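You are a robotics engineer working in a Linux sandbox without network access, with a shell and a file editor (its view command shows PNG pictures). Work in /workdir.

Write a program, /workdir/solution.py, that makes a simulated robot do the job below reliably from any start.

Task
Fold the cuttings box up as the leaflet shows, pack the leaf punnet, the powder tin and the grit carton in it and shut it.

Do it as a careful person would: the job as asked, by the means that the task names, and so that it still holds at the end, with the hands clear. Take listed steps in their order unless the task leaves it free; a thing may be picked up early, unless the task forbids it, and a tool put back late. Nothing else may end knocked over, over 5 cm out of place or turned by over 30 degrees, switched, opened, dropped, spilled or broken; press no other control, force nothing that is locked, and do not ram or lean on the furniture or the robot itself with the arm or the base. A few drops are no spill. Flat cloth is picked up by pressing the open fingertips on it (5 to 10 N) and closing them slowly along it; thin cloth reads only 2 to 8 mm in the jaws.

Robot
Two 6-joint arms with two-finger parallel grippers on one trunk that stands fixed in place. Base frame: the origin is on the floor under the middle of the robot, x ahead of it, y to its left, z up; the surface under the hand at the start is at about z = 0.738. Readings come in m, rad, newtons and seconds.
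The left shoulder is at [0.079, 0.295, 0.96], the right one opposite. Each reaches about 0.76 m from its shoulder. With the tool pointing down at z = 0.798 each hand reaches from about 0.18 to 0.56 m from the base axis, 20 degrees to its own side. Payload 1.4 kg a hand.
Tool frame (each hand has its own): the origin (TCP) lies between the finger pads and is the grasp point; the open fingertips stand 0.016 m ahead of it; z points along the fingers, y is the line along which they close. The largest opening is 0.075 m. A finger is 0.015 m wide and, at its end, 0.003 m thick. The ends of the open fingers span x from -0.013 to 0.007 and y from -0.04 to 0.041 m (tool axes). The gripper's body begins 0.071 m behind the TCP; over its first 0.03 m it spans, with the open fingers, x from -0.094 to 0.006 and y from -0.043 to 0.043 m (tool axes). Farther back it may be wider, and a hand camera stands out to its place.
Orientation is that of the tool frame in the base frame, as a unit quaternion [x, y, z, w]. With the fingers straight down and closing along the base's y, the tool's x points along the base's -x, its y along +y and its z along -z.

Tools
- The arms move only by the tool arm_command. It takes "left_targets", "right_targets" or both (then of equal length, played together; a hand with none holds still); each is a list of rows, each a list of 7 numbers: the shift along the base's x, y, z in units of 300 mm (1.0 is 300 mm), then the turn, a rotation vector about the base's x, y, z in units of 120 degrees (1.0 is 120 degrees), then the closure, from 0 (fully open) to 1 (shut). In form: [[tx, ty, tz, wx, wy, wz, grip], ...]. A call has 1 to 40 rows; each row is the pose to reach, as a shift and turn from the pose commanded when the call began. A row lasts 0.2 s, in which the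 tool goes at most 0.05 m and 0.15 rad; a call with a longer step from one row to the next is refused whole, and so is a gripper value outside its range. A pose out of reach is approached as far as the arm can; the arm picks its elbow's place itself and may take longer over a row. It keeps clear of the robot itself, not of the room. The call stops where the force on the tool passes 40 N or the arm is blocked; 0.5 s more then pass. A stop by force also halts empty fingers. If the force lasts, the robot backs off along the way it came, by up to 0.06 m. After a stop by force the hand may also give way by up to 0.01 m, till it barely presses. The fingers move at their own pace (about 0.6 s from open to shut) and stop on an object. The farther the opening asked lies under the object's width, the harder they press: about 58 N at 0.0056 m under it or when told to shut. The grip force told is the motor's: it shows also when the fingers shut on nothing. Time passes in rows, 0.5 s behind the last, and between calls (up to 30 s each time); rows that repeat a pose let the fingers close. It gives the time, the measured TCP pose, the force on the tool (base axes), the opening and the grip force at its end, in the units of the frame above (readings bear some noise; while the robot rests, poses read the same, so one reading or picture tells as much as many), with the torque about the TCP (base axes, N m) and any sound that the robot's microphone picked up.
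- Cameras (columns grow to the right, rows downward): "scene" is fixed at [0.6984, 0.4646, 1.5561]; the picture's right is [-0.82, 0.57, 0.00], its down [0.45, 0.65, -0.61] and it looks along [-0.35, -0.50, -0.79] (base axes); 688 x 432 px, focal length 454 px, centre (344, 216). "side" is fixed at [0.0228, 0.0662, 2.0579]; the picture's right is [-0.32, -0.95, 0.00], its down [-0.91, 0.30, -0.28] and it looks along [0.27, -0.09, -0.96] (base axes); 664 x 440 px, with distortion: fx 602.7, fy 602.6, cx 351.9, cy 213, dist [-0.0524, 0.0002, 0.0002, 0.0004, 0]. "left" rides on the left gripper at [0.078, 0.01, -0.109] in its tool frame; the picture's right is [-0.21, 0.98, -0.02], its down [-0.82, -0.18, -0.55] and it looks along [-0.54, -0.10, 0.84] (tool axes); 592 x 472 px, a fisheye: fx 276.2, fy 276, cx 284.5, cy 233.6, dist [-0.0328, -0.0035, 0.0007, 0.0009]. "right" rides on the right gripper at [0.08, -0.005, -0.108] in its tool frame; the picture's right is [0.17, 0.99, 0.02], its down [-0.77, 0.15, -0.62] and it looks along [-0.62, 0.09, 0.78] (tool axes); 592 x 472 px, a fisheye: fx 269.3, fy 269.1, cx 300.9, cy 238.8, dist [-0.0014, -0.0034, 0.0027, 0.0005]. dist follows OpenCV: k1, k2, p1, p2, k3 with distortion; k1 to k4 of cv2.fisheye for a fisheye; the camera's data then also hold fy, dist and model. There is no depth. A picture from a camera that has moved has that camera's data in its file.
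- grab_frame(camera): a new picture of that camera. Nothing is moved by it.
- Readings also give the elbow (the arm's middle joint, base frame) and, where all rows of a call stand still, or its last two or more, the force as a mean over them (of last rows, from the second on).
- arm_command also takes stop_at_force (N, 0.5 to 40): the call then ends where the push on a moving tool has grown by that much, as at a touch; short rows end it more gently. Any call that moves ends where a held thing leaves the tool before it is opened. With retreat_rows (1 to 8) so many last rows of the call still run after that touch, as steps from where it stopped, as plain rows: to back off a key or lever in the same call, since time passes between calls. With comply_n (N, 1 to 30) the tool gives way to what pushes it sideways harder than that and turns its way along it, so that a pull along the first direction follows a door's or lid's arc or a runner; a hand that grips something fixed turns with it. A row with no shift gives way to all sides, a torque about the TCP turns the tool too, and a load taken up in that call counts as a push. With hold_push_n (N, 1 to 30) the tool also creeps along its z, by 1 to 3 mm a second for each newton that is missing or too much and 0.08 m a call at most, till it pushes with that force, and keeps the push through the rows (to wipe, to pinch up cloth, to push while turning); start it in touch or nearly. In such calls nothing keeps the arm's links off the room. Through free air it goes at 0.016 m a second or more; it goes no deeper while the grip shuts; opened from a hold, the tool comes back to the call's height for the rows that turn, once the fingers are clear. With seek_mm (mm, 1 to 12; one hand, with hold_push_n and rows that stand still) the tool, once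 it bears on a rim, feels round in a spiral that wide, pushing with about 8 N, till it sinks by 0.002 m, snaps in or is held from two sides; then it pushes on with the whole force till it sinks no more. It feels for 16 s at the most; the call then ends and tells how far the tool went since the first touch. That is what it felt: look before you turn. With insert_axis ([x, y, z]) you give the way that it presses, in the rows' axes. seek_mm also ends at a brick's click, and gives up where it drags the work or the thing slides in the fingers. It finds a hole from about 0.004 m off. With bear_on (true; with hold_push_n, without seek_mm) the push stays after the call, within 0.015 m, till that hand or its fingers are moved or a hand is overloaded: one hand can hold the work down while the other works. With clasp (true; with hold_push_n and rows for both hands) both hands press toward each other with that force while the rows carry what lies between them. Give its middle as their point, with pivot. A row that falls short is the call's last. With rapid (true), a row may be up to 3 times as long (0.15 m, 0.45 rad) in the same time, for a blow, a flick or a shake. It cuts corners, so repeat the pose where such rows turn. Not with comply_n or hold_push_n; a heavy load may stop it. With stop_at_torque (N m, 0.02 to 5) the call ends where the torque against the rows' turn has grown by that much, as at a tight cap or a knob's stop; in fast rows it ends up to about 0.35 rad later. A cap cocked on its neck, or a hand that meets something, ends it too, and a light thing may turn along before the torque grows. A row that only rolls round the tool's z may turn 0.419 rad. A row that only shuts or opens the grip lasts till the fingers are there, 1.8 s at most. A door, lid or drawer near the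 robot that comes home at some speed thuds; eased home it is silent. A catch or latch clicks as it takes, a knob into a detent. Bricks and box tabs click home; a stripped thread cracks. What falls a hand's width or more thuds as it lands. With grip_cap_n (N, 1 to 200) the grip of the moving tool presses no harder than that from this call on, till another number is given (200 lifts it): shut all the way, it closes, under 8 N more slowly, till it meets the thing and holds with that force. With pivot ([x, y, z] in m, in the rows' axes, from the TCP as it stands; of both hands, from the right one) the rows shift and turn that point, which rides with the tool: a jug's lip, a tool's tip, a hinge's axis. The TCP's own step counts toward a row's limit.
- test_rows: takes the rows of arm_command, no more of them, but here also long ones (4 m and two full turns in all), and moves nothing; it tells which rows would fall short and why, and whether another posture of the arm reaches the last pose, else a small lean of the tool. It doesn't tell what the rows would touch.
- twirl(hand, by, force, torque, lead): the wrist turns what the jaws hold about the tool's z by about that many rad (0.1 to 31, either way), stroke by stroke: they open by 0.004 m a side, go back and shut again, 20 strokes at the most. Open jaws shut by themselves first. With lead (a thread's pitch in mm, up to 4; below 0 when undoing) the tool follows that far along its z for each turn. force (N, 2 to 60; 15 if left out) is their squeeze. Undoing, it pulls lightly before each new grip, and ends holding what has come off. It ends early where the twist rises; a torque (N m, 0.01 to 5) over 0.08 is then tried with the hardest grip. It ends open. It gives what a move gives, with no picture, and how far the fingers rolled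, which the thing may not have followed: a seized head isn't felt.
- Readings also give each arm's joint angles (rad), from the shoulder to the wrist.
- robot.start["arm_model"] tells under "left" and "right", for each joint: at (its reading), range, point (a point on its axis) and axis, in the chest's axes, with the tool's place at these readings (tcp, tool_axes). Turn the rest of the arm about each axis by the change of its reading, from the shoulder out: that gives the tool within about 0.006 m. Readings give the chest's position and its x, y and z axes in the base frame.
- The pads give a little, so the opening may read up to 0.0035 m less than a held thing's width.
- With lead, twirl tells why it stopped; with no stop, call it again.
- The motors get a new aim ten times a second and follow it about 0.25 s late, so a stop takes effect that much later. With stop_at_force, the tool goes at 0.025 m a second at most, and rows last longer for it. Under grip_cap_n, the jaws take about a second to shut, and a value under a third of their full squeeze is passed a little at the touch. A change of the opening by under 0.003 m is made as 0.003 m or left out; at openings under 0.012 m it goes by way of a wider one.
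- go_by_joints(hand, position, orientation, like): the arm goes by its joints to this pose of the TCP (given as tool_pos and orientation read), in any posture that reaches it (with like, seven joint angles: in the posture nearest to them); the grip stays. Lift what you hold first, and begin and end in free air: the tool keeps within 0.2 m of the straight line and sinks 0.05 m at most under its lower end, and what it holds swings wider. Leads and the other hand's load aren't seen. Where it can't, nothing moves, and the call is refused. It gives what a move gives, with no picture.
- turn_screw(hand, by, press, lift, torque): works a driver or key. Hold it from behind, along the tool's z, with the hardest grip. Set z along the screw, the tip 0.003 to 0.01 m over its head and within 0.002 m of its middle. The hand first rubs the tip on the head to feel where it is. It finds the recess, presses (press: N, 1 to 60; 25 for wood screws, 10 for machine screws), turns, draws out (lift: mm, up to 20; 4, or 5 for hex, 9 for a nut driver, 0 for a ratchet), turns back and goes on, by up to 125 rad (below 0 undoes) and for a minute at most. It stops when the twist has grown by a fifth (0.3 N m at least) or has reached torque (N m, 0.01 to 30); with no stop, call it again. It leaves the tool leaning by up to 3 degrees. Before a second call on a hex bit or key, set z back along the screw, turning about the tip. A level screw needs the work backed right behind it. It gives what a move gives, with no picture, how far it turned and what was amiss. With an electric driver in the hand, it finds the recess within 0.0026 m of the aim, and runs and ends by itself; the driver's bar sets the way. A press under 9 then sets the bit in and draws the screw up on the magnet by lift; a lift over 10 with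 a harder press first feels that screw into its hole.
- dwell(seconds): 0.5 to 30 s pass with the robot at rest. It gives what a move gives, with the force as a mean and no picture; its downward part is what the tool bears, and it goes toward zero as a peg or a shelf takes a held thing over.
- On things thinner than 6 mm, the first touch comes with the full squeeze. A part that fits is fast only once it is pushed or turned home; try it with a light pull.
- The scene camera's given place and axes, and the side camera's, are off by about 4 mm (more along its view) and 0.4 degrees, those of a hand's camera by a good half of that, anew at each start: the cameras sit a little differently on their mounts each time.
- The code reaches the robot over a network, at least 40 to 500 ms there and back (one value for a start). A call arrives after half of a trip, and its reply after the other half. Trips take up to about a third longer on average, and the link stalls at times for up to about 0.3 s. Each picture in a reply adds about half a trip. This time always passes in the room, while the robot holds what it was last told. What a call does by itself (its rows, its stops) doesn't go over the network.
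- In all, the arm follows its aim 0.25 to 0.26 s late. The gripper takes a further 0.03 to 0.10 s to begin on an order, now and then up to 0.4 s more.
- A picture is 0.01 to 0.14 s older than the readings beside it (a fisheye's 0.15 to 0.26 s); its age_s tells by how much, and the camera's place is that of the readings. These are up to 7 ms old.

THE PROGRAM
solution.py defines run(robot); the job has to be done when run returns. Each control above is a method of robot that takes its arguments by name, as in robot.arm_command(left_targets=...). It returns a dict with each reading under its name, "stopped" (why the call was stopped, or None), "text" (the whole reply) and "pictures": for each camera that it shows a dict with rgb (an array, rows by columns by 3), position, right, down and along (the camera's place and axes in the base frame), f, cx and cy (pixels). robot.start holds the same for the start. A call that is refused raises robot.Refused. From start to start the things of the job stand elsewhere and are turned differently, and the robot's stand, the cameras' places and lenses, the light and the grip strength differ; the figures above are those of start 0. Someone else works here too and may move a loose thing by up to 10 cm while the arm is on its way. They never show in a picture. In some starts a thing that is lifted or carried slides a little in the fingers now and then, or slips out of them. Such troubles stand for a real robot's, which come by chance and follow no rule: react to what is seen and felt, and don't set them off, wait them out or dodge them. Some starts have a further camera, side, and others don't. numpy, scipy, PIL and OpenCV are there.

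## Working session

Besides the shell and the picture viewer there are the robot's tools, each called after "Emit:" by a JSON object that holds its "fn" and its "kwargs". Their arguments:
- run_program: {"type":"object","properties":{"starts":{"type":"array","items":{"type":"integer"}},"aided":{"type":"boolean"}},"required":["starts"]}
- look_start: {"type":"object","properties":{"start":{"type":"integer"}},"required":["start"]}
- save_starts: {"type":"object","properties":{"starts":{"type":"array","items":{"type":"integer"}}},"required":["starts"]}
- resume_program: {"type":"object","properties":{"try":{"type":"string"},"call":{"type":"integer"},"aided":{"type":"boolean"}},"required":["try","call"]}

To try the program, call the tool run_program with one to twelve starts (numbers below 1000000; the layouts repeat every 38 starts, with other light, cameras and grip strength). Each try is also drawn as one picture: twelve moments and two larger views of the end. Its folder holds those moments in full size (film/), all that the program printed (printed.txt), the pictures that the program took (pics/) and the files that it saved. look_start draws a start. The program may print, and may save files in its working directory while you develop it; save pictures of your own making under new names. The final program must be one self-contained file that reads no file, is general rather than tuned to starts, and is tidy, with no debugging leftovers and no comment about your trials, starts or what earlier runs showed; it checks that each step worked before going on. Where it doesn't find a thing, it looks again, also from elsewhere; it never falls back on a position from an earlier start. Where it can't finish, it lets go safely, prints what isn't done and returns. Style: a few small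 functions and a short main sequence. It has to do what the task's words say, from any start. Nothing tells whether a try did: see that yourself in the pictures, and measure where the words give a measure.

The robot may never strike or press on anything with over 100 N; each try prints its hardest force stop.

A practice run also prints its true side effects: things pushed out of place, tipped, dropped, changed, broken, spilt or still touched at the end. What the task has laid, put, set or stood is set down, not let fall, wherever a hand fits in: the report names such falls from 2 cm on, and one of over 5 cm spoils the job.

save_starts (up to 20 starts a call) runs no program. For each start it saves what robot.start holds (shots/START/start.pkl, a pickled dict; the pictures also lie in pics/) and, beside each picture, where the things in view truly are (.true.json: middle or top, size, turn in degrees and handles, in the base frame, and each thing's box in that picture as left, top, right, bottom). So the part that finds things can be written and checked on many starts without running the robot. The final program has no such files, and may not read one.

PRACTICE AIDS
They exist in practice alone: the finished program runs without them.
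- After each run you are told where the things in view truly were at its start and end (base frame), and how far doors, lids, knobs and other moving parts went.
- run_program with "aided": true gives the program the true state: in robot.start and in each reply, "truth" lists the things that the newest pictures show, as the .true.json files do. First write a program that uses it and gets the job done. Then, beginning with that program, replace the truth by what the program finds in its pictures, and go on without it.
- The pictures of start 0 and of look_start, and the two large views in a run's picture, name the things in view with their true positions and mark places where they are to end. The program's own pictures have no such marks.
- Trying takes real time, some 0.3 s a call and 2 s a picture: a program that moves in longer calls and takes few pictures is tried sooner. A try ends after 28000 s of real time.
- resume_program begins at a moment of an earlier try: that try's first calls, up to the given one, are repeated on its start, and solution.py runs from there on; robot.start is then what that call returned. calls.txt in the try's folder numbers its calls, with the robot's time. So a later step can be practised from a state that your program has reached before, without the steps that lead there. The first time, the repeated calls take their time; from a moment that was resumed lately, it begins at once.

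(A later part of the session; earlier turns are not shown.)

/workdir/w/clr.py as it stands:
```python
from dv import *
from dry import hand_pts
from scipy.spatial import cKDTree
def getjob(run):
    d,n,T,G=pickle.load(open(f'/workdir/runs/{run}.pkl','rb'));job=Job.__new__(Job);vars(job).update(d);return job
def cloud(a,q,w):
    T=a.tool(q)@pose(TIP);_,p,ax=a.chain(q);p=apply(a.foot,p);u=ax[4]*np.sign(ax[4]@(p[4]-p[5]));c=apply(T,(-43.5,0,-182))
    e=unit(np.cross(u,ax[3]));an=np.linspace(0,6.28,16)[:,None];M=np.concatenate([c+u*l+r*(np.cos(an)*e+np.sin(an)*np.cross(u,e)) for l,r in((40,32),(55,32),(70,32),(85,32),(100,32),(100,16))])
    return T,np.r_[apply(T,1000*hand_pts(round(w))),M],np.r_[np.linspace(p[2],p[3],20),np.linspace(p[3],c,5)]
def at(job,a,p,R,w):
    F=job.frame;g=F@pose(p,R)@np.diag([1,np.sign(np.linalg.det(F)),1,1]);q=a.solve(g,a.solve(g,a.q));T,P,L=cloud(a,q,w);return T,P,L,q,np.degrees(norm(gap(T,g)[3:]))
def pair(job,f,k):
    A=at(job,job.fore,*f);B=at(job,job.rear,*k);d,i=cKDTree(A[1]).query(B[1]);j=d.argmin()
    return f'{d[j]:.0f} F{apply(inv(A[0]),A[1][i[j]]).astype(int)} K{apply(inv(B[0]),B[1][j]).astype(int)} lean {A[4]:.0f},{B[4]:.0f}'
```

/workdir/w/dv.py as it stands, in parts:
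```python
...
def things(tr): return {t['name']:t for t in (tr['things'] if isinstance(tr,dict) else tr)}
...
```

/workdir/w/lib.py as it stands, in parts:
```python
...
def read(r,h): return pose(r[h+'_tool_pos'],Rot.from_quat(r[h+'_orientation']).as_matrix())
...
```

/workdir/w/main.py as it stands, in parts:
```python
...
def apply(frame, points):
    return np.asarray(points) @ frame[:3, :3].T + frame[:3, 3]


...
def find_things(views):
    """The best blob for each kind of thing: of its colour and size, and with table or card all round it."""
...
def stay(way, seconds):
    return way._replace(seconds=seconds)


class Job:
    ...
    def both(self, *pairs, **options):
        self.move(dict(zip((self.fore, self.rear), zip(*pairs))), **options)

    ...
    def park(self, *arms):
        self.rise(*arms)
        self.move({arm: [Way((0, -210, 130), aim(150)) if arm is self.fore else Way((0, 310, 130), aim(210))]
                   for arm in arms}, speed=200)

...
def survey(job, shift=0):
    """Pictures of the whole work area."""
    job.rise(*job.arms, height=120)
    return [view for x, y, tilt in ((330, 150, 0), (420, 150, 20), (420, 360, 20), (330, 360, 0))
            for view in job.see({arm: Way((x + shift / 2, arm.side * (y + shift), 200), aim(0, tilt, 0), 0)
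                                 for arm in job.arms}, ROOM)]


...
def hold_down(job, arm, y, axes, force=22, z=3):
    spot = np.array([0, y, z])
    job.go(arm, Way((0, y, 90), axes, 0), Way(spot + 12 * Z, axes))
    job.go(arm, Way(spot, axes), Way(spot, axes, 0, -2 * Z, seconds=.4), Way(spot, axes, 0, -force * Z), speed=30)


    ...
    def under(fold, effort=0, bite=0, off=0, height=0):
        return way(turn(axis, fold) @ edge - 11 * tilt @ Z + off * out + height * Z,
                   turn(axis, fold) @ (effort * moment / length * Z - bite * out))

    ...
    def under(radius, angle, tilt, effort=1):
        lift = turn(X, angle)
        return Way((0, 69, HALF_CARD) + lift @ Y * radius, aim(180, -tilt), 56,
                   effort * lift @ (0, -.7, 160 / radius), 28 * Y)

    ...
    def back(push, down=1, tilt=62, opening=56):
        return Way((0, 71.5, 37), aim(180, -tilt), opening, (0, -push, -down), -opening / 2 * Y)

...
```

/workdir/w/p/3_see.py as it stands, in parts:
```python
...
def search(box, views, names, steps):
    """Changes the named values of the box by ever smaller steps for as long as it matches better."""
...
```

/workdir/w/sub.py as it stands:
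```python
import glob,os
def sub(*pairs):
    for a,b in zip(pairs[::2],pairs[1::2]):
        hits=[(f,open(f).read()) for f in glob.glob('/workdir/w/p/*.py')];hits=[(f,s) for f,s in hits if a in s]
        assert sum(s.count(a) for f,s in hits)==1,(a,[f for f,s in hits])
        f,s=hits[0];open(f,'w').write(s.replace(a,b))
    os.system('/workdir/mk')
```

```bash
cd /workdir/w; cat > e.py <<'E'
from sub import sub
sub("-force * Z - .2 * max(force - 4, 0) * out","-force * Z - .33 * max(force - 4, 0) * out",
"span, wide = length + 4, length + 16","span, wide = length + 4, length + 12",
"seconds=1), speed=30, grip_cap_n=12)","seconds=1), speed=30, grip_cap_n=13.5)",
"def swing(job, arm, crease, out, length, axes, lean, angle, seconds, moment, last):","def swing(job, arm, crease, out, length, axes, first, lean, angle, seconds, moment, last):",
"""    job.go(arm, under(15, off=12, height=70), under(15, off=12, height=10))
    job.go(arm, under(16, off=10), under(16, off=-1), stay(under(17, .2, 4.5), .6), under(35, .7, 4.5),
           under(55, .9, 2), under(90 - lean, 1), speed=30)
""","""    low, middle, high, upright = np.clip((16, 35, 55, 90), first, 90 - lean)
    job.go(arm, under(low, off=12, height=70), under(low, off=12, height=10))
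    job.go(arm, under(low, off=10), under(low, off=-1), stay(under(low + 1, .2, 4.5), .6), under(middle, .7, 4.5),
           under(high, .9, 2), under(upright, 1), speed=30)
""",
"s * X, 51, aim(90, 30),\n","s * X, 51, aim(90, 30), job.box['side', s],\n",
"aim(270, -36),\n                  lean=6 + s, angle=168, seconds=1, moment=120, last=1.6)","aim(270, -36), job.box['wing', s],\n                  lean=6 + s, angle=168, seconds=1, moment=140, last=2.2)",
"Y, 43, aim(180),\n","Y, 43, aim(180), job.box['flap'],\n",
"""    job.both((cup(48, 110), back(1.5, 3, 46)), (cup(57, 106, 1, 1.5), back(2, 2, 48)), speed=30)
""","""    job.both((cup(45, 111), back(1.5, 3, 46)), (stay(cup(46, 111, -.5, .5), 2), back(.5)), speed=30)
    job.both((cup(53, 106, 1, 1.5), back(1.5)), speed=30)
""",
"CARTON: (yellow > .55) & (rgb[..., 0] > 90),","CARTON: (yellow > .55) & (rgb[..., 0] > 90) | (yellow > .38) & (rgb[..., 1] - rgb[..., 2] > 58),",
'''    """Looks into the box for a thing."""
    job.park(*job.arms)
    for y in (-30, 40):
        if thing := find_things(job.see({job.fore: Way((0, y, 110), aim(90), 75)})).get(kind):
            job.things[kind] = thing
            return all(abs(apply(inv(job.frame), thing.place)[:2]) < (55, 48))
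    return False
''','''    """Looks for a thing, in the box and else all round; tells whether it lies in the box."""
    job.park(*job.arms)
    job.things[kind] = (find_things(job.see({job.fore: Way((0, 40, 110), aim(90), 75)})).get(kind)
                        or find_things(survey(job)).get(kind, job.things[kind]))
    return all(abs(apply(inv(job.frame), job.things[kind].place)[:2]) < (55, 48))
''',"for _ in range(6):\n            try:","for _ in range(8):\n            try:")
E
python e.py; cd ..; ./sol "6,6,'063_start0/st/322'"
```

```text
(no output)
```

Emit:
{"fn": "resume_program", "kwargs": {"try": "063_start0", "call": 322, "aided": true}}

```text
start 0: the program ran to its end; ended at 915 s after 34 calls; force stops 0; side effects: none; picture: runs/066_start0/film.png
truly, at the start (base frame, m): cuttings box middle [0.387, 0.072, 0.739], turned -174.0 degrees; leaf punnet middle [0.358, -0.304, 0.748], turned 26.0 degrees; cuttings box inside top [0.387, 0.07, 0.741], turned -174.0 degrees; powder tin middle [0.362, 0.353, 0.748], turned -54.0 degrees; grit carton middle [0.577, 0.16, 0.748], turned -134.0 degrees; cuttings box right lid wing middle [0.311, -0.124, 0.739], turned to 0.0 degrees (shut 90.0, open 0.0); cuttings box right back ear middle [0.29, -0.033, 0.739], turned to 0.0 degrees (shut 90.0, open 0.0); cuttings box lid middle [0.406, -0.111, 0.739], turned to -0.0 degrees (shut 90.0, open 0.0); cuttings box back wall middle [0.397, -0.022, 0.739], turned to -0.0 degrees (shut 90.0, open 0.0); cuttings box inner wall middle [0.371, 0.223, 0.739], turned to -0.0 degrees (shut 90.0, open 0.0); cuttings box lid flap middle [0.415, -0.196, 0.739], turned to 0.0 degrees (shut 90.0, open 0.0); cuttings box wall top middle [0.374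, 0.195, 0.739], turned to -0.0 degrees (shut 90.0, open 0.0); cuttings box right side middle [0.28, 0.061, 0.739], turned to -0.0 degrees (shut 90.0, open 0.0); cuttings box front wall middle [0.377, 0.166, 0.739], turned to -0.0 degrees (shut 90.0, open 0.0); cuttings box right front ear middle [0.27, 0.155, 0.739], turned to -0.0 degrees (shut 90.0, open 0.0); cuttings box left lid wing middle [0.502, -0.104, 0.739], turned to 0.0 degrees (shut 90.0, open 0.0)
truly, at the end (base frame, m): cuttings box middle [0.378, 0.06, 0.739], turned -178.0 degrees; cuttings box inside top [0.378, 0.058, 0.741], turned -178.0 degrees; grit carton middle [0.342, 0.032, 0.751], turned -177.0 degrees; cuttings box wall top middle [0.375, 0.126, 0.791], turned to 81.5 degrees (shut 90.0, open 0.0); cuttings box front wall middle [0.375, 0.129, 0.765], turned to 89.5 degrees (shut 90.0, open 0.0); cuttings box inner wall middle [0.375, 0.122, 0.766], turned to 97.6 degrees (shut 90.0, open 0.0); cuttings box lid flap middle [0.376, 0.117, 0.768], turned to 86.7 degrees (shut 90.0, open 0.0); cuttings box right front ear middle [0.323, 0.123, 0.765], turned to 89.6 degrees (shut 90.0, open 0.0); cuttings box left front ear middle [0.428, 0.128, 0.765], turned to 89.6 degrees (shut 90.0, open 0.0); cuttings box lid middle [0.378, 0.053, 0.789], turned to 93.1 degrees (shut 90.0, open 0.0); cuttings box right lid wing middle [0.301, 0.052, 0.77], turned to 90.3 degrees (shut 90.0, open 0.0); cuttings box right side middle [0.296, 0.056, 0.765], turned to 89.6 degrees (shut 90.0, open 0.0); cuttings box left lid wing middle [0.454, 0.059, 0.77], turned to 92.7 degrees (shut 90.0, open 0.0); cuttings box left side middle [0.46, 0.063, 0.765], turned to 89.6 degrees (shut 90.0, open 0.0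); cuttings box back wall middle [0.381, -0.01, 0.765], turned to 87.6 degrees (shut 90.0, open 0.0); cuttings box right back ear middle [0.328, -0.008, 0.765], turned to 89.4 degrees (shut 90.0, open 0.0)
truly, parts that move: cuttings box right lid wing turns from 90 (shut) to 0 (open) degrees: 0 at the start, 0 to 172 on the way, 90.3 at the end; cuttings box right back ear turns from 90 (shut) to 0 (open) degrees: 0 at the start, -44.2 to 142.4 on the way, 89.4 at the end; cuttings box lid turns from 90 (shut) to 0 (open) degrees: -0 at the start, -0.8 to 93.1 on the way, 93.1 at the end; cuttings box back wall turns from 90 (shut) to 0 (open) degrees: -0 at the start, -1.2 to 90.5 on the way, 87.6 at the end; cuttings box inner wall turns from 90 (shut) to 0 (open) degrees: -0 at the start, -0.1 to 115 on the way, 97.6 at the end; cuttings box lid flap turns from 90 (shut) to 0 (open) degrees: 0 at the start, 0 to 141.1 on the way, 86.7 at the end; cuttings box wall top turns from 90 (shut) to 0 (open) degrees: -0 at the start, -0.4 to 97.4 on the way, 81.5 at the end; cuttings box right side turns from 90 (shut) to 0 (open) degrees: -0 at the start, -0 to 150.8 on the way, 89.6 at the end
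The box is folded, packed and shut.
```

```bash
cd /workdir; ./lg 066_start0 332 380 | sed -E 's/ +(punnet|der tin|carton)=\[[^]]*\]//g' | grep -v "look:\|see_box" | cut -c1-190
```

```text
332 raise_back_wall:1075 K[0 302 55] w55.5
333 raise_back_wall:1076 F[0 -85 40] off[2 0 2] w0.0
334 raise_back_wall:1077 F[0 -72 40] off[2 -3 -4] w0.0 K[0 156 35] off[1 0 2] w55.5 | x=379 y=63 yaw=-178 back=38 lid=4 side+=89
335 raise_back_wall:1078 F[0 -72 40] off[2 -2 -4] w0.0 K[0 104 56] w55.5 | y=62 back=72 ear++=88 ear-+=88
336 raise_back_wall:1079 F[0 -72 40] off[2 0 -1] w0.0 K[0 66 67] off[-1 2 -1] w55.5 | x=380 y=61 back=90 lid=18 ear++=90 ear-+=90
337 raise_back_wall:1080 F[0 -72 40] off[2 -1 -3] w0.0 K[0 53 56] off[-1 2 -1] w55.8 | lid=48
338 tuck_lid:1091 K[0 52 57] off[-1 2 -2] w55.8 | lid=53
339 tuck_lid:1092 F[0 -14 139] w40.0
340 tuck_lid:1093 F[0 -28 126] off[1 -3 0] w40.0 K[0 58 62] off[1 1 -6] w55.5 | x=379 y=63 lid=52
341 tuck_lid:1094 F[0 -33 113] off[2 0 -2] w40.0 K[0 58 62] off[2 0 -6] w55.5 | back=88 lid=60 flap=90
342 tuck_lid:1095 F[0 -30 94] off[1 6 0] w40.0 K[0 58 62] off[4 -1 -4] w55.8 | y=61 back=84 lid=65 flap=111 ear++=89
343 tuck_lid:1096 F[0 -35 86] off[0 6 -3] w40.3 K[0 58 62] off[4 -1 -4] w55.5 | back=85 lid=71 flap=113
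344 tuck_lid:1097 F[0 -40 75] off[1 5 -5] w40.3 K[0 58 62] off[3 -3 -4] w55.5 | back=86 lid=80 flap=106
345 tuck_lid:1098 F[0 -43 71] off[1 0 -9] w40.0 K[0 58 62] off[3 -3 -3] w55.5 | back=90 lid=85 flap=95
346 tuck_lid:1099 F[0 -49 59] off[0 2 -7] w40.0 K[0 58 62] off[5 -4 -1] w55.5 | lid=92 flap=88
347 tuck_lid:1100 K[0 120 110] off[-2 2 0] w61.5
348 tuck_lid:1101 K[0 120 110] off[-2 2 0] w61.5
349 tuck_lid:1101 K[0 310 130] off[-1 2 1] w61.5
350 tuck_lid:1102 F[0 -51 99] off[-2 0 1] w46.0 | flap=87
LOOK 356 1cpu err: top=85(82) inner=95(98) back=88(90) flap=70(87) ear+-=86(90) ear++=83(90) wing+=97(90) ear--=85(90) ear-+=80(90) wing-=99(93)
END The box is folded, packed and shut.
```

View /workdir/runs/066_start0/film.png

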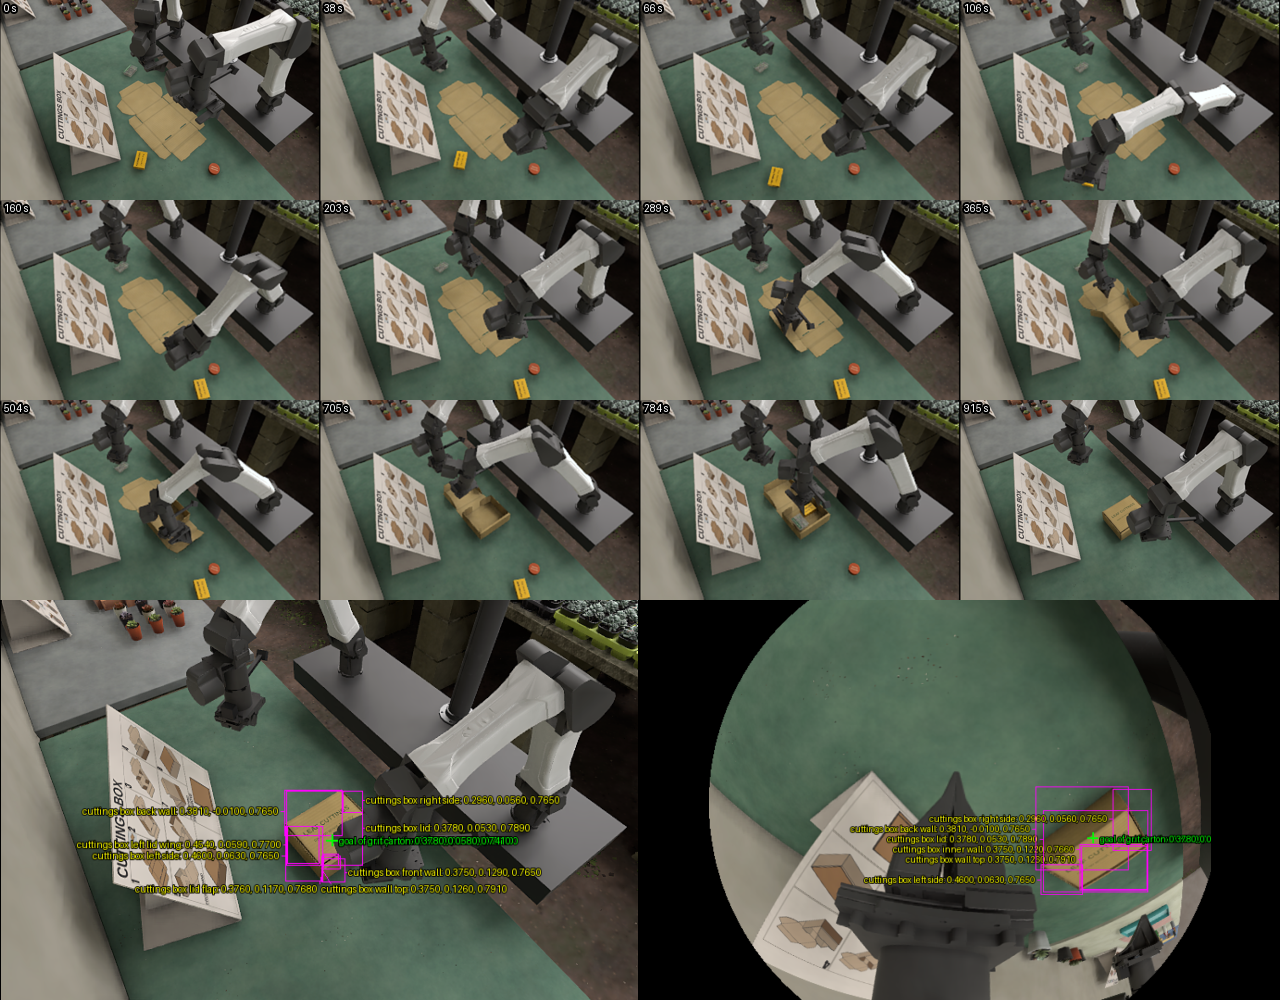

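```bash
cd /workdir; ./lg 063_start0 200 229 | grep -v "look:" | cut -c1-130; ./lg 063_start23 188 193 | cut -c1-130; grep -n "top" runs/051_start8/log.txt runs/051_start8/printed.txt 2>/dev/null| cut -c1-220 | head -8
```

```text
200 nip:830 F[0 -153 73] w60.7 | x=378 top=-0 inner=14 ear--=84
201 hold_down:808 K[0 40 15] w0.0
202 hold_down:809 K[0 40 3] off[6 4 -5] w0.0 | x=379 y=58
203 lift_front:924 F[0 -170 19] off[2 -1 2] w41.8
204 lift_front:925 F[0 -153 11] w41.8
205 lift_front:926 F[0 -148 26] w42.0 | front=4 top=4 inner=19
206 lift_front:927 F[0 -44 85] off[-1 -1 2] w41.8 | front=90 top=7 inner=22 side+=87 ear+-=90 side-=88 ear--=90
207 lift_front:929 F[0 -27 57] off[-2 -4 -5] w41.5 | front=89 top=88 inner=30 side+=89
208 lift_front:930 F[0 -28 41] off[-2 -9 2] w41.3 | top=97 inner=42 side+=90 side-=90
209 lift_front:931 F[0 -32 125] w41.8 | front=50 top=56 inner=20 ear+-=87 ear--=87
210 lock_front:944 F[0 -147 50] w49.8
211 lock_front:945 F[0 -66 54] off[0 -2 -1] w49.8 | front=72 side+=89 ear+-=88 ear--=89
212 lock_front:947 F[0 -58 45] off[0 -5 -4] w44.7 | front=76 top=82 inner=26
213 lock_front:949 F[0 -56 39] off[0 -7 3] w38.7 | top=78 inner=37
214 lock_front:949 F[0 -56 31] w39.0 | front=89 top=92 inner=39 side+=90 ear+-=90 ear--=90
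215 lock_front:949 F[0 -61 21] w38.2 | top=97 inner=52
216 lock_front:953 F[0 -65 18] off[0 -1 5] w28.0 | front=90 top=91 inner=69
217 lock_front:953 F[0 -69 17] off[1 -1 8] w12.7 | top=67 inner=113
218 lock_front:953 F[0 -66 17] off[0 -3 7] w8.5 | top=65 inner=115
219 lock_front:953 F[0 -66 17] off[0 -4 3] w9.2 | top=80 inner=100 !! heard: click, click
220 lock_front:954 F[0 -66 80] off[-2 1 -1] w28.3 | front=90 inner=99
221 hold_down:808 F[0 -66 67] w0.0
222 hold_down:809 F[0 -66 55] off[-1 -1 -4] w0.0 | top=82 inner=98
LOOK 228 1cpu err: top=85(82) inner=95(98) ear+-=85(90) ear--=85(90)
STEP 228 wings and flap up
229 nip:822 K[102 200 11] off[3 2 -2] w58.5
188 lock_front:953 F[0 -66 17] off[0 -5 3] w9.5 | top=80 inner=100 !! heard: click, click
189 lock_front:954 F[0 -66 80] w28.3 | front=90 inner=99
190 hold_down:808 F[0 -66 67] w0.0
191 hold_down:809 F[0 -66 55] off[0 -1 -2] w0.0 | top=84 inner=95
192 look:596 F[0 -66 100] w0.0 K[0 40 100] w0.0
193 look:596 F[0 -75 130] off[2 0 0] w0.0 K[0 225 130] off[-1 -1 2] w0.0
runs/051_start8/log.txt:1:225  r want [  0 145  15] off [ 2  0 -2] F [-1  2  1] w 0.0 front=90 top=80 flap=57 wingL=95 inner=99 wingR=96 fearL=90 sideL=90 fearR=90 sideR=90 bearR=84 bearL=84
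runs/051_start8/log.txt:10:233 clamp r want [  0 -70  36] off [  4  -7 -13] F [-1  1 10] w 21.1 lid=-2 top=92 flap=76 inner=88
runs/051_start8/log.txt:12:   call 235 ['stopped in row 5 (right hand): the held thing left the tool; the commanded pose is now the measured one']
runs/051_start8/log.txt:22:248 ready r want [  0 -72 134] off [ -4 -17 -11] F [ 6 -5 -2] w 34.2 top=90 wingR=83
```

```bash
cd /workdir/w; cat > e.py <<'E'
from sub import sub
sub("hold_down(job, job.fore, -66, aim(180), 14, z=55)","hold_down(job, job.fore, -64, aim(135), 24, z=55)",
"Way(spot, axes, 0, -force * Z), speed=30)","Way(spot, axes, 0, -force * Z, seconds=2),\n           speed=30)")
E
python e.py; cat > t8.py <<'E'
from clr import *
for r in('063_start0/st/222','063_start8/st/192'):
    job=getjob(r)
    for roll in(180,135,110,90): print(roll,pair(job,((0,-64,55),aim(roll),0),((0,40,3),aim(270,-42),0)))
E
python t8.py
cd ..; cat > sm <<'E'
#!/bin/bash
# ./sm RUN : one summary per start
for d in /workdir/runs/$1_*; do python3 - $d <<'P'
import sys,re
d=sys.argv[1];out=[];L=open(d+'/log.txt').read().split('\n');n=0
for l in L:
    if l[:1].isdigit(): n=l.split()[0]
    if l.startswith('STEP'): out.append(f'{l.split()[2][:5]}@{l.split()[1]}:')
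    elif l.startswith('LOOK'): out[-1]+='L'
    elif re.search(r's drag:\d+ .*\| .*=',l): out[-1]+='d'
    elif re.search(r's survey:',l) and ' 200]' not in l: out[-1]+='s'
    elif re.search(r's pick:\d+ .* 7\] ',l): out[-1]+='p'
    elif re.search(r's nip:.* w[0-9]\.',l): out[-1]+='n'
    if '!!' in l and 'heard: click' not in l: out[-1]+=f'[{n} {l.split()[2]} {l.split("!!")[1][:90]}]'
    if l.startswith('END'): out.append(l[:60])
print(d.split('_')[-1],*out)
P
done
E
chmod +x sm; ./sm 063; ./sol ""
```

```text
180 51 F[  6 -43 -87] K[-94   3 -87] lean 0,0
135 6 F[-93 -43 -86] K[ -94  -35 -102] lean 0,0
110 4 F[-93 -43 -87] K[ -94   11 -102] lean 0,0
90 7 F[-94  43 -87] K[-94 -42 -94] lean 0,0
180 51 F[  6  43 -87] K[-94  -3 -86] lean 0,0
135 6 F[-93  43 -86] K[ -94   35 -102] lean 0,0
110 4 F[-94  43 -87] K[ -94  -11 -102] lean 0,0
90 5 F[-117  -51 -170] K[-134   50 -172] lean 0,0
start0 layin@0:spppppppppdL sides@117:nLL ears@158:LL front@194:L wings@228:L packi@268:ppppppL back@322:LLLLLL END Stopped: the lid is not shut. Not done: back wall up and
start23 layin@0:sppppddL sides@96:L ears@127:LL front@163:L wings@197:LLLLLL END Stopped: the lid's wings and flap are not up. Not done: 
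start8 layin@0:sdL sides@67:nLnLnLL ears@128:LL front@164:L wings@198:L packi@238:ppppspppppp END Stopped: the grit carton is not packed. Not done: packin
```

```bash
cd /workdir/w; cat > e.py <<'E'
from sub import sub
sub("            hold_down(job, job.fore, -64, aim(135)","            job.park(job.rear)\n            hold_down(job, job.fore, -64, aim(120)")
E
python e.py
```

```text
(no output)
```

Emit:
{"fn": "run_program", "kwargs": {"starts": [1,2,3,4,5,6], "aided": true}}

```text
start 1: the program ran to its end; ended at 1103 s after 432 calls; force stops 0; side effects: none; picture: runs/067_start1/film.png
truly, at the start (base frame, m): cuttings box middle [0.394, 0.023, 0.733], turned -130.0 degrees; leaf punnet middle [0.388, -0.397, 0.742], turned -150.0 degrees; cuttings box inside top [0.395, 0.022, 0.735], turned -130.0 degrees; powder tin middle [0.367, 0.263, 0.742], turned 33.0 degrees; grit carton middle [0.551, 0.258, 0.742], turned 21.0 degrees; cuttings box right side middle [0.325, -0.059, 0.733], turned to -0.0 degrees (shut 90.0, open 0.0); cuttings box right back ear middle [0.397, -0.12, 0.733], turned to 0.0 degrees (shut 90.0, open 0.0); cuttings box right front ear middle [0.252, 0.003, 0.733], turned to -0.0 degrees (shut 90.0, open 0.0); cuttings box right lid wing middle [0.475, -0.172, 0.733], turned to 0.0 degrees (shut 90.0, open 0.0); cuttings box back wall middle [0.466, -0.039, 0.733], turned to -0.0 degrees (shut 90.0, open 0.0); cuttings box front wall middle [0.322, 0.084, 0.733], turned to -0.0 degrees (shut 90.0, open 0.0); cuttings box lid middle [0.535, -0.096, 0.733], turned to 0.0 degrees (shut 90.0, open 0.0); cuttings box wall top middle [0.3, 0.103, 0.733], turned to -0.0 degrees (shut 90.0, open 0.0);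 cuttings box inner wall middle [0.278, 0.121, 0.733], turned to -0.0 degrees (shut 90.0, open 0.0); cuttings box left side middle [0.463, 0.104, 0.733], turned to -0.0 degrees (shut 90.0, open 0.0); cuttings box left back ear middle [0.535, 0.043, 0.733], turned to 0.0 degrees (shut 90.0, open 0.0)
truly, at the end (base frame, m): cuttings box middle [0.378, 0.064, 0.733], turned -176.0 degrees; leaf punnet middle [0.41, 0.073, 0.745], turned -85.0 degrees; cuttings box inside top [0.378, 0.063, 0.735], turned -176.0 degrees; powder tin middle [0.342, 0.088, 0.745], turned -47.0 degrees; grit carton middle [0.349, 0.037, 0.745], turned 4.0 degrees; cuttings box wall top middle [0.374, 0.13, 0.785], turned to 87.0 degrees (shut 90.0, open 0.0); cuttings box front wall middle [0.373, 0.134, 0.759], turned to 89.4 degrees (shut 90.0, open 0.0); cuttings box inner wall middle [0.374, 0.126, 0.76], turned to 92.2 degrees (shut 90.0, open 0.0); cuttings box right front ear middle [0.321, 0.127, 0.759], turned to 89.6 degrees (shut 90.0, open 0.0); cuttings box left front ear middle [0.426, 0.134, 0.759], turned to 89.6 degrees (shut 90.0, open 0.0); cuttings box lid flap middle [0.374, 0.122, 0.757], turned to 84.7 degrees (shut 90.0, open 0.0); cuttings box lid middle [0.378, 0.057, 0.781], turned to 95.0 degrees (shut 90.0, open 0.0); cuttings box right side middle [0.296, 0.059, 0.759], turned to 89.8 degrees (shut 90.0, open 0.0); cuttings box left side middle [0.459, 0.07, 0.759], turned to 89.8 degrees (shut 90.0, open 0.0); cuttings box left lid wing middle [0.454, 0.064, 0.762], turned to 93.1 degrees (shut 90.0, open 0.0); cuttings box back wall middle [0.382, -0.006, 0.759], turned to 87.7 degrees (shut 90.0, open 0.0)
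truly, parts that move: cuttings box right side turns from 90 (shut) to 0 (open) degrees: -0 at the start, -0 to 154 on the way, 89.8 at the end; cuttings box right back ear turns from 90 (shut) to 0 (open) degrees: 0 at the start, -56.1 to 143.3 on the way, 89.7 at the end; cuttings box right front ear turns from 90 (shut) to 0 (open) degrees: -0 at the start, -56.2 to 142.9 on the way, 89.6 at the end; cuttings box right lid wing turns from 90 (shut) to 0 (open) degrees: 0 at the start, 0 to 172 on the way, 90 at the end; cuttings box back wall turns from 90 (shut) to 0 (open) degrees: -0 at the start, -0.4 to 90.5 on the way, 87.7 at the end; cuttings box front wall turns from 90 (shut) to 0 (open) degrees: -0 at the start, -0.1 to 90.5 on the way, 89.4 at the end; cuttings box lid turns from 90 (shut) to 0 (open) degrees: 0 at the start, -0.8 to 95.1 on the way, 95 at the end; cuttings box wall top turns from 90 (shut) to 0 (open) degrees: -0 at the start, -0.5 to 97.7 on the way, 87 at the end
The box is folded, packed and shut.

start 2: the program ran to its end; ended at 185 s after 83 calls; force stops 0; side effects: none; picture: runs/067_start2/film.png
truly, at the start (base frame, m): cuttings box middle [0.414, -0.091, 0.732], turned -57.0 degrees; leaf punnet middle [0.474, 0.241, 0.74], turned 112.0 degrees; cuttings box inside top [0.415, -0.09, 0.733], turned -57.0 degrees; powder tin middle [0.38, 0.263, 0.74], turned 13.0 degrees; grit carton middle [0.421, -0.516, 0.741], turned 40.0 degrees; cuttings box right front ear middle [0.394, -0.233, 0.732], turned to -0.0 degrees (shut 90.0, open 0.0); cuttings box right side middle [0.473, -0.181, 0.732], turned to -0.0 degrees (shut 90.0, open 0.0); cuttings box wall top middle [0.311, -0.16, 0.732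], turned to -0.0 degrees (shut 90.0, open 0.0); cuttings box front wall middle [0.335, -0.144, 0.732], turned to -0.0 degrees (shut 90.0, open 0.0); cuttings box inner wall middle [0.287, -0.175, 0.732], turned to -0.0 degrees (shut 90.0, open 0.0); cuttings box right back ear middle [0.552, -0.128, 0.732], turned to 0.0 degrees (shut 90.0, open 0.0); cuttings box left front ear middle [0.276, -0.054, 0.732], turned to -0.0 degrees (shut 90.0, open 0.0); cuttings box back wall middle [0.493, -0.039, 0.732], turned to -0.0 degrees (shut 90.0, open 0.0); cuttings box left side middle [0.355, -0.002, 0.732], turned to -0.0 degrees (shut 90.0, open 0.0); cuttings box right lid wing middle [0.623, -0.068, 0.732], turned to 0.0 degrees (shut 90.0, open 0.0); cuttings box left back ear middle [0.434, 0.05, 0.732], turned to 0.0 degrees (shut 90.0, open 0.0)
truly, at the end (base frame, m): cuttings box middle [0.371, -0.044, 0.732], turned -3.0 degrees; leaf punnet middle [0.346, 0.461, 0.741], turned 150.0 degrees; cuttings box inside top [0.371, -0.042, 0.733], turned -3.0 degrees; powder tin middle [0.381, 0.361, 0.74], turned 30.0 degrees; grit carton middle [0.421, -0.516, 0.741], turned 40.0 degrees; cuttings box front wall middle [0.366, -0.139, 0.732], turned to 0.0 degrees (shut 90.0, open 0.0); cuttings box back wall middle [0.376, 0.051, 0.732], turned to -0.0 degrees (shut 90.0, open 0.0); cuttings box lid middle [0.381, 0.14, 0.732], turned to 0.0 degrees (shut 90.0, open 0.0); cuttings box wall top middle [0.364, -0.167, 0.732], turned to 0.0 degrees (shut 90.0, open 0.0); cuttings box inner wall middle [0.363, -0.196, 0.732], turned to 0.0 degrees (shut 90.0, open 0.0); cuttings box right front ear middle [0.473, -0.145, 0.732], turned to 0.0 degrees (shut 90.0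, open 0.0); cuttings box left lid wing middle [0.285, 0.148, 0.732], turned to 0.1 degrees (shut 90.0, open 0.0); cuttings box right lid wing middle [0.477, 0.138, 0.732], turned to 0.1 degrees (shut 90.0, open 0.0); cuttings box left back ear middle [0.269, 0.056, 0.732], turned to 0.0 degrees (shut 90.0, open 0.0); cuttings box right back ear middle [0.483, 0.044, 0.732], turned to 0.0 degrees (shut 90.0, open 0.0); cuttings box left front ear middle [0.259, -0.133, 0.732], turned to 0.0 degrees (shut 90.0, open 0.0)
truly, parts that move: cuttings box right front ear turns from 90 (shut) to 0 (open) degrees: -0 at the start, -0 to -0 on the way, 0 at the end; cuttings box right side turns from 90 (shut) to 0 (open) degrees: -0 at the start, -0 to -0 on the way, 0 at the end; cuttings box wall top turns from 90 (shut) to 0 (open) degrees: -0 at the start, -0 to -0 on the way, 0 at the end; cuttings box front wall turns from 90 (shut) to 0 (open) degrees: -0 at the start, -0 to -0 on the way, 0 at the end; cuttings box inner wall turns from 90 (shut) to 0 (open) degrees: -0 at the start, -0 to -0 on the way, 0 at the end; cuttings box right back ear turns from 90 (shut) to 0 (open) degrees: 0 at the start, 0 to 0 on the way, 0 at the end; cuttings box left front ear turns from 90 (shut) to 0 (open) degrees: -0 at the start, -0 to -0 on the way, 0 at the end; cuttings box back wall turns from 90 (shut) to 0 (open) degrees: -0 at the start, -0 to -0 on the way, -0 at the end
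Stopped: the blank could not be slid into reach. Not done: laying out the blank, sides up, ears in, front wall up and locked, wings and flap up, packing, back wall up and lid shut.

start 3: the program ran to its end; ended at 743 s after 277 calls; force stops 0; side effects: none; picture: runs/067_start3/film.png
truly, at the start (base frame, m): cuttings box middle [0.425, 0.027, 0.732], turned 157.0 degrees; leaf punnet middle [0.406, 0.365, 0.741], turned -32.0 degrees; cuttings box inside top [0.424, 0.026, 0.734], turned 157.0 degrees; powder tin middle [0.548, -0.212, 0.742], turned 143.0 degrees; grit carton middle [0.521, 0.317, 0.74], turned -74.0 degrees; cuttings box right front ear middle [0.364, 0.157, 0.732], turned to -0.0 degrees (shut 90.0, open 0.0); cuttings box back wall middle [0.388, -0.06, 0.732], turned to -0.0 degrees (shut 90.0, open 0.0); cuttings box right back ear middle [0.289, -0.017, 0.732], turned to 0.0 degrees (shut 90.0, open 0.0); cuttings box right lid wing middle [0.263, -0.107, 0.732], turned to 0.0 degrees (shut 90.0, open 0.0); cuttings box lid middle [0.353, -0.142, 0.732], turned to 0.0 degrees (shut 90.0, open 0.0); cuttings box right side middle [0.326, 0.069, 0.732], turned to -0.0 degrees (shut 90.0, open 0.0); cuttings box wall top middle [0.473, 0.141, 0.732], turned to -0.0 degrees (shut 90.0, open 0.0); cuttings box front wall middle [0.462, 0.115, 0.732], turned to -0.0 degrees (shut 90.0, open 0.0); cuttings box inner wall middle [0.485, 0.167, 0.732], turned to -0.0 degrees (shut 90.0, open 0.0); cuttings box lid flap middle [0.319, -0.22, 0.732], turned to 0.0 degrees (shut 90.0, open 0.0); cuttings box left lid wing middle [0.44, -0.183, 0.732], turned to 0.0 degrees (shut 90.0, open 0.0)
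truly, at the end (base frame, m): cuttings box middle [0.524, 0.113, 0.732], turned 67.0 degrees; leaf punnet middle [0.406, 0.365, 0.741], turned -32.0 degrees; cuttings box inside top [0.523, 0.114, 0.734], turned 67.0 degrees; powder tin middle [0.38, -0.364, 0.742], turned 122.0 degrees; grit carton middle [0.301, 0.338, 0.74], turned -67.0 degrees; cuttings box inner wall middle [0.598, 0.082, 0.791], turned to 82.3 degrees (shut 90.0, open 0.0); cuttings box wall top middle [0.618, 0.074, 0.776], turned to 18.1 degrees (shut 90.0, open 0.0); cuttings box right front ear middle [0.606, 0.135, 0.758], turned to 87.4 degrees (shut 90.0, open 0.0); cuttings box front wall middle [0.602, 0.08, 0.753], turned to 52.4 degrees (shut 90.0, open 0.0); cuttings box left front ear middle [0.566, 0.04, 0.758], turned to 88.1 degrees (shut 90.0, open 0.0); box leaflet middle [0.736, 0.117, 0.863], turned -76.0 degrees; cuttings box right side middle [0.556, 0.188, 0.758], turned to 90.0 degrees (shut 90.0, open 0.0); cuttings box left side middle [0.493, 0.038, 0.758], turned to 90.9 degrees (shut 90.0, open 0.0); cuttings box right back ear middle [0.481, 0.189, 0.758], turned to 83.5 degrees (shut 90.0, open 0.0); cuttings box left back ear middle [0.44, 0.091, 0.757], turned to 83.1 degrees (shut 90.0, open 0.0); cuttings box back wall middle [0.437, 0.15, 0.733], turned to 2.0 degrees (shut 90.0, open 0.0)
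truly, parts that move: cuttings box right front ear turns from 90 (shut) to 0 (open) degrees: -0 at the start, -48 to 142.7 on the way, 87.4 at the end; cuttings box back wall turns from 90 (shut) to 0 (open) degrees: -0 at the start, -0.6 to 17.7 on the way, 2 at the end; cuttings box right back ear turns from 90 (shut) to 0 (open) degrees: 0 at the start, -48 to 143.2 on the way, 83.5 at the end; cuttings box right lid wing turns from 90 (shut) to 0 (open) degrees: 0 at the start, 0 to 0.1 on the way, 0.1 at the end; cuttings box lid turns from 90 (shut) to 0 (open) degrees: 0 at the start, -2.9 to 0.5 on the way, -2.9 at the end; cuttings box right side turns from 90 (shut) to 0 (open) degrees: -0 at the start, -0 to 151.8 on the way, 90 at the end; cuttings box wall top turns from 90 (shut) to 0 (open) degrees: -0 at the start, -0.1 to 60 on the way, 18.1 at the end; cuttings box front wall turns from 90 (shut) to 0 (open) degrees: -0 at the start, -0.1 to 90.7 on the way, 52.4 at the end
Stopped: a pose was out of reach. Not done: front wall up and locked, wings and flap up, packing, back wall up and lid shut.

start 4: the program ran to its end; ended at 524 s after 199 calls; force stops 0; side effects: none; picture: runs/067_start4/film.png
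truly, at the start (base frame, m): cuttings box middle [0.369, 0.09, 0.74], turned 178.0 degrees; leaf punnet middle [0.374, 0.349, 0.749], turned 15.0 degrees; cuttings box inside top [0.369, 0.088, 0.742], turned 178.0 degrees; powder tin middle [0.333, -0.247, 0.748], turned -42.0 degrees; grit carton middle [0.557, 0.344, 0.749], turned -32.0 degrees; cuttings box right back ear middle [0.258, 0.0, 0.74], turned to 0.0 degrees (shut 90.0, open 0.0); cuttings box right lid wing middle [0.265, -0.093, 0.74], turned to 0.0 degrees (shut 90.0, open 0.0); cuttings box back wall middle [0.365, -0.005, 0.74], turned to -0.0 degrees (shut 90.0, open 0.0); cuttings box right side middle [0.262, 0.095, 0.74], turned to -0.0 degrees (shut 90.0, open 0.0); cuttings box lid middle [0.361, -0.094, 0.74], turned to -0.0 degrees (shut 90.0, open 0.0); cuttings box inner wall middle [0.375, 0.242, 0.74], turned to -0.0 degrees (shut 90.0, open 0.0); cuttings box wall top middle [0.374, 0.214, 0.74], turned to -0.0 degrees (shut 90.0, open 0.0); cuttings box right front ear middle [0.266, 0.189, 0.74], turned to -0.0 degrees (shut 90.0, open 0.0); cuttings box front wall middle [0.373, 0.185, 0.74], turned to -0.0 degrees (shut 90.0, open 0.0); cuttings box lid flap middle [0.358, -0.179, 0.74], turned to 0.0 degrees (shut 90.0, open 0.0); cuttings box left back ear middle [0.472, -0.009, 0.74], turned to 0.0 degrees (shut 90.0, open 0.0)
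truly, at the end (base frame, m): cuttings box middle [0.384, 0.041, 0.74], turned -179.0 degrees; leaf punnet middle [0.374, 0.349, 0.749], turned 15.0 degrees; cuttings box inside top [0.384, 0.04, 0.742], turned -179.0 degrees; powder tin middle [0.38, -0.36, 0.748], turned -64.0 degrees; grit carton middle [0.43, 0.437, 0.749], turned -17.0 degrees; cuttings box inner wall middle [0.383, 0.118, 0.798], turned to 43.5 degrees (shut 90.0, open 0.0); cuttings box wall top middle [0.382, 0.141, 0.783], turned to 56.7 degrees (shut 90.0, open 0.0); cuttings box front wall middle [0.382, 0.127, 0.76], turned to 50.9 degrees (shut 90.0, open 0.0); cuttings box left front ear middle [0.434, 0.109, 0.765], turned to 88.3 degrees (shut 90.0, open 0.0); cuttings box right front ear middle [0.331, 0.107, 0.765], turned to 88.5 degrees (shut 90.0, open 0.0); cuttings box left side middle [0.465, 0.043, 0.766], turned to 91.3 degrees (shut 90.0, open 0.0); cuttings box right side middle [0.303, 0.04, 0.766], turned to 91.7 degrees (shut 90.0, open 0.0); cuttings box left back ear middle [0.437, -0.027, 0.765], turned to 83.9 degrees (shut 90.0, open 0.0); cuttings box right back ear middle [0.333, -0.029, 0.765], turned to 83.4 degrees (shut 90.0, open 0.0); cuttings box back wall middle [0.385, -0.054, 0.74], turned to 0.2 degrees (shut 90.0, open 0.0); box leaflet middle [0.709, 0.077, 0.871], turned -96.0 degrees
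truly, parts that move: cuttings box right back ear turns from 90 (shut) to 0 (open) degrees: 0 at the start, -62.5 to 142.5 on the way, 83.4 at the end; cuttings box right lid wing turns from 90 (shut) to 0 (open) degrees: 0 at the start, 0 to 0.1 on the way, 0.1 at the end; cuttings box back wall turns from 90 (shut) to 0 (open) degrees: -0 at the start, -0.2 to 0.2 on the way, 0.2 at the end; cuttings box right side turns from 90 (shut) to 0 (open) degrees: -0 at the start, -0 to 155.9 on the way, 91.7 at the end; cuttings box lid turns from 90 (shut) to 0 (open) degrees: -0 at the start, -0 to 0.3 on the way, 0 at the end; cuttings box inner wall turns from 90 (shut) to 0 (open) degrees: -0 at the start, -0 to 64.9 on the way, 43.5 at the end; cuttings box wall top turns from 90 (shut) to 0 (open) degrees: -0 at the start, -0 to 98.1 on the way, 56.7 at the end; cuttings box right front ear turns from 90 (shut) to 0 (open) degrees: -0 at the start, -62.6 to 142.7 on the way, 88.5 at the end
Stopped: row 1 steps farther than a row can; nothing moved. Not done: front wall up and locked, wings and flap up, packing, back wall up and lid shut.

start 5: the program ran to its end; ended at 724 s after 287 calls; force stops 1, the hardest at 62 N; side effects: none; picture: runs/067_start5/film.png
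truly, at the start (base frame, m): cuttings box middle [0.537, -0.178, 0.742], turned -14.0 degrees; leaf punnet middle [0.364, 0.309, 0.75], turned 116.0 degrees; cuttings box inside top [0.537, -0.176, 0.743], turned -14.0 degrees; powder tin middle [0.331, 0.052, 0.751], turned 49.0 degrees; grit carton middle [0.335, -0.541, 0.75], turned -157.0 degrees; cuttings box left front ear middle [0.411, -0.245, 0.742], turned to -0.0 degrees (shut 90.0, open 0.0); cuttings box left side middle [0.433, -0.153, 0.742], turned to -0.0 degrees (shut 90.0, open 0.0); cuttings box left back ear middle [0.455, -0.061, 0.742], turned to 0.0 degrees (shut 90.0, open 0.0); cuttings box left lid wing middle [0.488, 0.027, 0.742], turned to 0.0 degrees (shut 90.0, open 0.0); cuttings box front wall middle [0.515, -0.27, 0.742], turned to -0.0 degrees (shut 90.0, open 0.0); cuttings box wall top middle [0.508, -0.298, 0.742], turned to -0.0 degrees (shut 90.0, open 0.0); cuttings box inner wall middle [0.501, -0.326, 0.742], turned to -0.0 degrees (shut 90.0, open 0.0); cuttings box back wall middle [0.559, -0.086, 0.742], turned to -0.0 degrees (shut 90.0, open 0.0); cuttings box lid middle [0.58, 0.001, 0.742], turned to 0.0 degrees (shut 90.0, open 0.0); cuttings box right front ear middle [0.619, -0.296, 0.742], turned to -0.0 degrees (shut 90.0, open 0.0); cuttings box right side middle [0.641, -0.203, 0.742], turned to -0.0 degrees (shut 90.0, open 0.0)
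truly, at the end (base frame, m): cuttings box middle [0.563, -0.233, 0.742], turned 127.0 degrees; leaf punnet middle [0.381, 0.36, 0.75], turned 125.0 degrees; cuttings box inside top [0.562, -0.234, 0.743], turned 127.0 degrees; powder tin middle [0.351, 0.465, 0.751], turned 121.0 degrees; grit carton middle [0.335, -0.541, 0.75], turned -157.0 degrees; cuttings box right back ear middle [0.456, -0.232, 0.77], turned to 46.2 degrees (shut 90.0, open 0.0); cuttings box back wall middle [0.487, -0.289, 0.742], turned to -0.0 degrees (shut 90.0, open 0.0); cuttings box right lid wing middle [0.355, -0.268, 0.742], turned to -0.0 degrees (shut 90.0, open 0.0); cuttings box lid middle [0.416, -0.343, 0.742], turned to 0.0 degrees (shut 90.0, open 0.0); cuttings box left back ear middle [0.539, -0.316, 0.767], turned to 82.6 degrees (shut 90.0, open 0.0); cuttings box right side middle [0.512, -0.164, 0.767], turned to 81.1 degrees (shut 90.0, open 0.0); cuttings box lid flap middle [0.348, -0.394, 0.742], turned to 1.2 degrees (shut 90.0, open 0.0); cuttings box left lid wing middle [0.471, -0.422, 0.742], turned to 0.9 degrees (shut 90.0, open 0.0); cuttings box left side middle [0.612, -0.298, 0.767], turned to 90.9 degrees (shut 90.0, open 0.0); cuttings box right front ear middle [0.584, -0.146, 0.772], turned to 84.0 degrees (shut 90.0, open 0.0); cuttings box inner wall middle [0.63, -0.182, 0.799], turned to 67.4 degrees (shut 90.0, open 0.0)
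truly, parts that move: cuttings box left front ear turns from 90 (shut) to 0 (open) degrees: -0 at the start, -61.9 to 142.7 on the way, 87.7 at the end; cuttings box left side turns from 90 (shut) to 0 (open) degrees: -0 at the start, -0 to 155.8 on the way, 90.9 at the end; cuttings box left back ear turns from 90 (shut) to 0 (open) degrees: 0 at the start, -61.8 to 142.5 on the way, 82.6 at the end; cuttings box left lid wing turns from 90 (shut) to 0 (open) degrees: 0 at the start, 0 to 0.9 on the way, 0.9 at the end; cuttings box front wall turns from 90 (shut) to 0 (open) degrees: -0 at the start, -0.1 to 90.5 on the way, 46.1 at the end; cuttings box wall top turns from 90 (shut) to 0 (open) degrees: -0 at the start, -0 to 87.8 on the way, 42.4 at the end; cuttings box inner wall turns from 90 (shut) to 0 (open) degrees: -0 at the start, -0.1 to 127.4 on the way, 67.4 at the end; cuttings box back wall turns from 90 (shut) to 0 (open) degrees: -0 at the start, -14.4 to 2.7 on the way, -0 at the end
Stopped: a pose was out of reach. Not done: front wall up and locked, wings and flap up, packing, back wall up and lid shut.

start 6: the program ran to its end; ended at 1122 s after 406 calls; force stops 2, the hardest at 52 N; side effects: none; picture: runs/067_start6/film.png
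truly, at the start (base frame, m): cuttings box middle [0.446, 0.064, 0.742], turned -160.0 degrees; leaf punnet middle [0.477, -0.359, 0.751], turned 150.0 degrees; cuttings box inside top [0.446, 0.063, 0.744], turned -160.0 degrees; powder tin middle [0.249, 0.113, 0.752], turned -6.0 degrees; grit carton middle [0.369, 0.353, 0.751], turned 33.0 degrees; cuttings box inner wall middle [0.393, 0.207, 0.742], turned to -0.0 degrees (shut 90.0, open 0.0); cuttings box wall top middle [0.403, 0.181, 0.742], turned to -0.0 degrees (shut 90.0, open 0.0); cuttings box right back ear middle [0.378, -0.061, 0.742], turned to 0.0 degrees (shut 90.0, open 0.0); cuttings box front wall middle [0.413, 0.153, 0.742], turned to -0.0 degrees (shut 90.0, open 0.0); cuttings box right front ear middle [0.313, 0.117, 0.742], turned to -0.0 degrees (shut 90.0, open 0.0); cuttings box right lid wing middle [0.42, -0.144, 0.742], turned to 0.0 degrees (shut 90.0, open 0.0); cuttings box right side middle [0.345, 0.028, 0.742], turned to -0.0 degrees (shut 90.0, open 0.0); cuttings box left front ear middle [0.514, 0.19, 0.742], turned to -0.0 degrees (shut 90.0, open 0.0); cuttings box back wall middle [0.478, -0.025, 0.742], turned to -0.0 degrees (shut 90.0, open 0.0); cuttings box lid middle [0.509, -0.109, 0.742], turned to 0.0 degrees (shut 90.0, open 0.0); cuttings box left side middle [0.546, 0.101, 0.742], turned to -0.0 degrees (shut 90.0, open 0.0)
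truly, at the end (base frame, m): cuttings box middle [0.374, 0.038, 0.743], turned -174.0 degrees; leaf punnet middle [0.477, -0.359, 0.751], turned 150.0 degrees; cuttings box inside top [0.374, 0.036, 0.744], turned -174.0 degrees; powder tin middle [0.445, 0.428, 0.752], turned 72.0 degrees; grit carton middle [0.369, 0.353, 0.751], turned 33.0 degrees; cuttings box lid flap middle [0.402, -0.211, 0.764], turned to 84.6 degrees (shut 90.0, open 0.0); cuttings box wall top middle [0.367, 0.103, 0.794], turned to 80.5 degrees (shut 90.0, open 0.0); cuttings box front wall middle [0.366, 0.107, 0.768], turned to 89.5 degrees (shut 90.0, open 0.0); cuttings box inner wall middle [0.367, 0.1, 0.769], turned to 98.6 degrees (shut 90.0, open 0.0); cuttings box left lid wing middle [0.47, -0.14, 0.762], turned to 94.3 degrees (shut 90.0, open 0.0); cuttings box right lid wing middle [0.319, -0.157, 0.762], turned to 91.1 degrees (shut 90.0, open 0.0); cuttings box right front ear middle [0.315, 0.098, 0.768], turned to 89.6 degrees (shut 90.0, open 0.0); cuttings box left front ear middle [0.418, 0.109, 0.768], turned to 89.6 degrees (shut 90.0, open 0.0); cuttings box lid middle [0.395, -0.145, 0.743], turned to 0.1 degrees (shut 90.0, open 0.0); cuttings box right side middle [0.293, 0.029, 0.768], turned to 90.6 degrees (shut 90.0, open 0.0); cuttings box left side middle [0.455, 0.047, 0.768], turned to 90.3 degrees (shut 90.0, open 0.0)
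truly, parts that move: cuttings box inner wall turns from 90 (shut) to 0 (open) degrees: -0 at the start, -0 to 114.1 on the way, 98.6 at the end; cuttings box wall top turns from 90 (shut) to 0 (open) degrees: -0 at the start, -0.4 to 97.5 on the way, 80.5 at the end; cuttings box right back ear turns from 90 (shut) to 0 (open) degrees: 0 at the start, -63.5 to 143.3 on the way, 83.2 at the end; cuttings box front wall turns from 90 (shut) to 0 (open) degrees: -0 at the start, -0.1 to 90.5 on the way, 89.5 at the end; cuttings box right front ear turns from 90 (shut) to 0 (open) degrees: -0 at the start, -63.5 to 142.7 on the way, 89.6 at the end; cuttings box right lid wing turns from 90 (shut) to 0 (open) degrees: 0 at the start, 0 to 167.8 on the way, 91.1 at the end; cuttings box right side turns from 90 (shut) to 0 (open) degrees: -0 at the start, -0 to 156.2 on the way, 90.6 at the end; cuttings box left front ear turns from 90 (shut) to 0 (open) degrees: -0 at the start, -27.9 to 142.9 on the way, 89.6 at the end
Stopped: the lid's wings and flap are not up. Not done: wings and flap up, packing, back wall up and lid shut.
```

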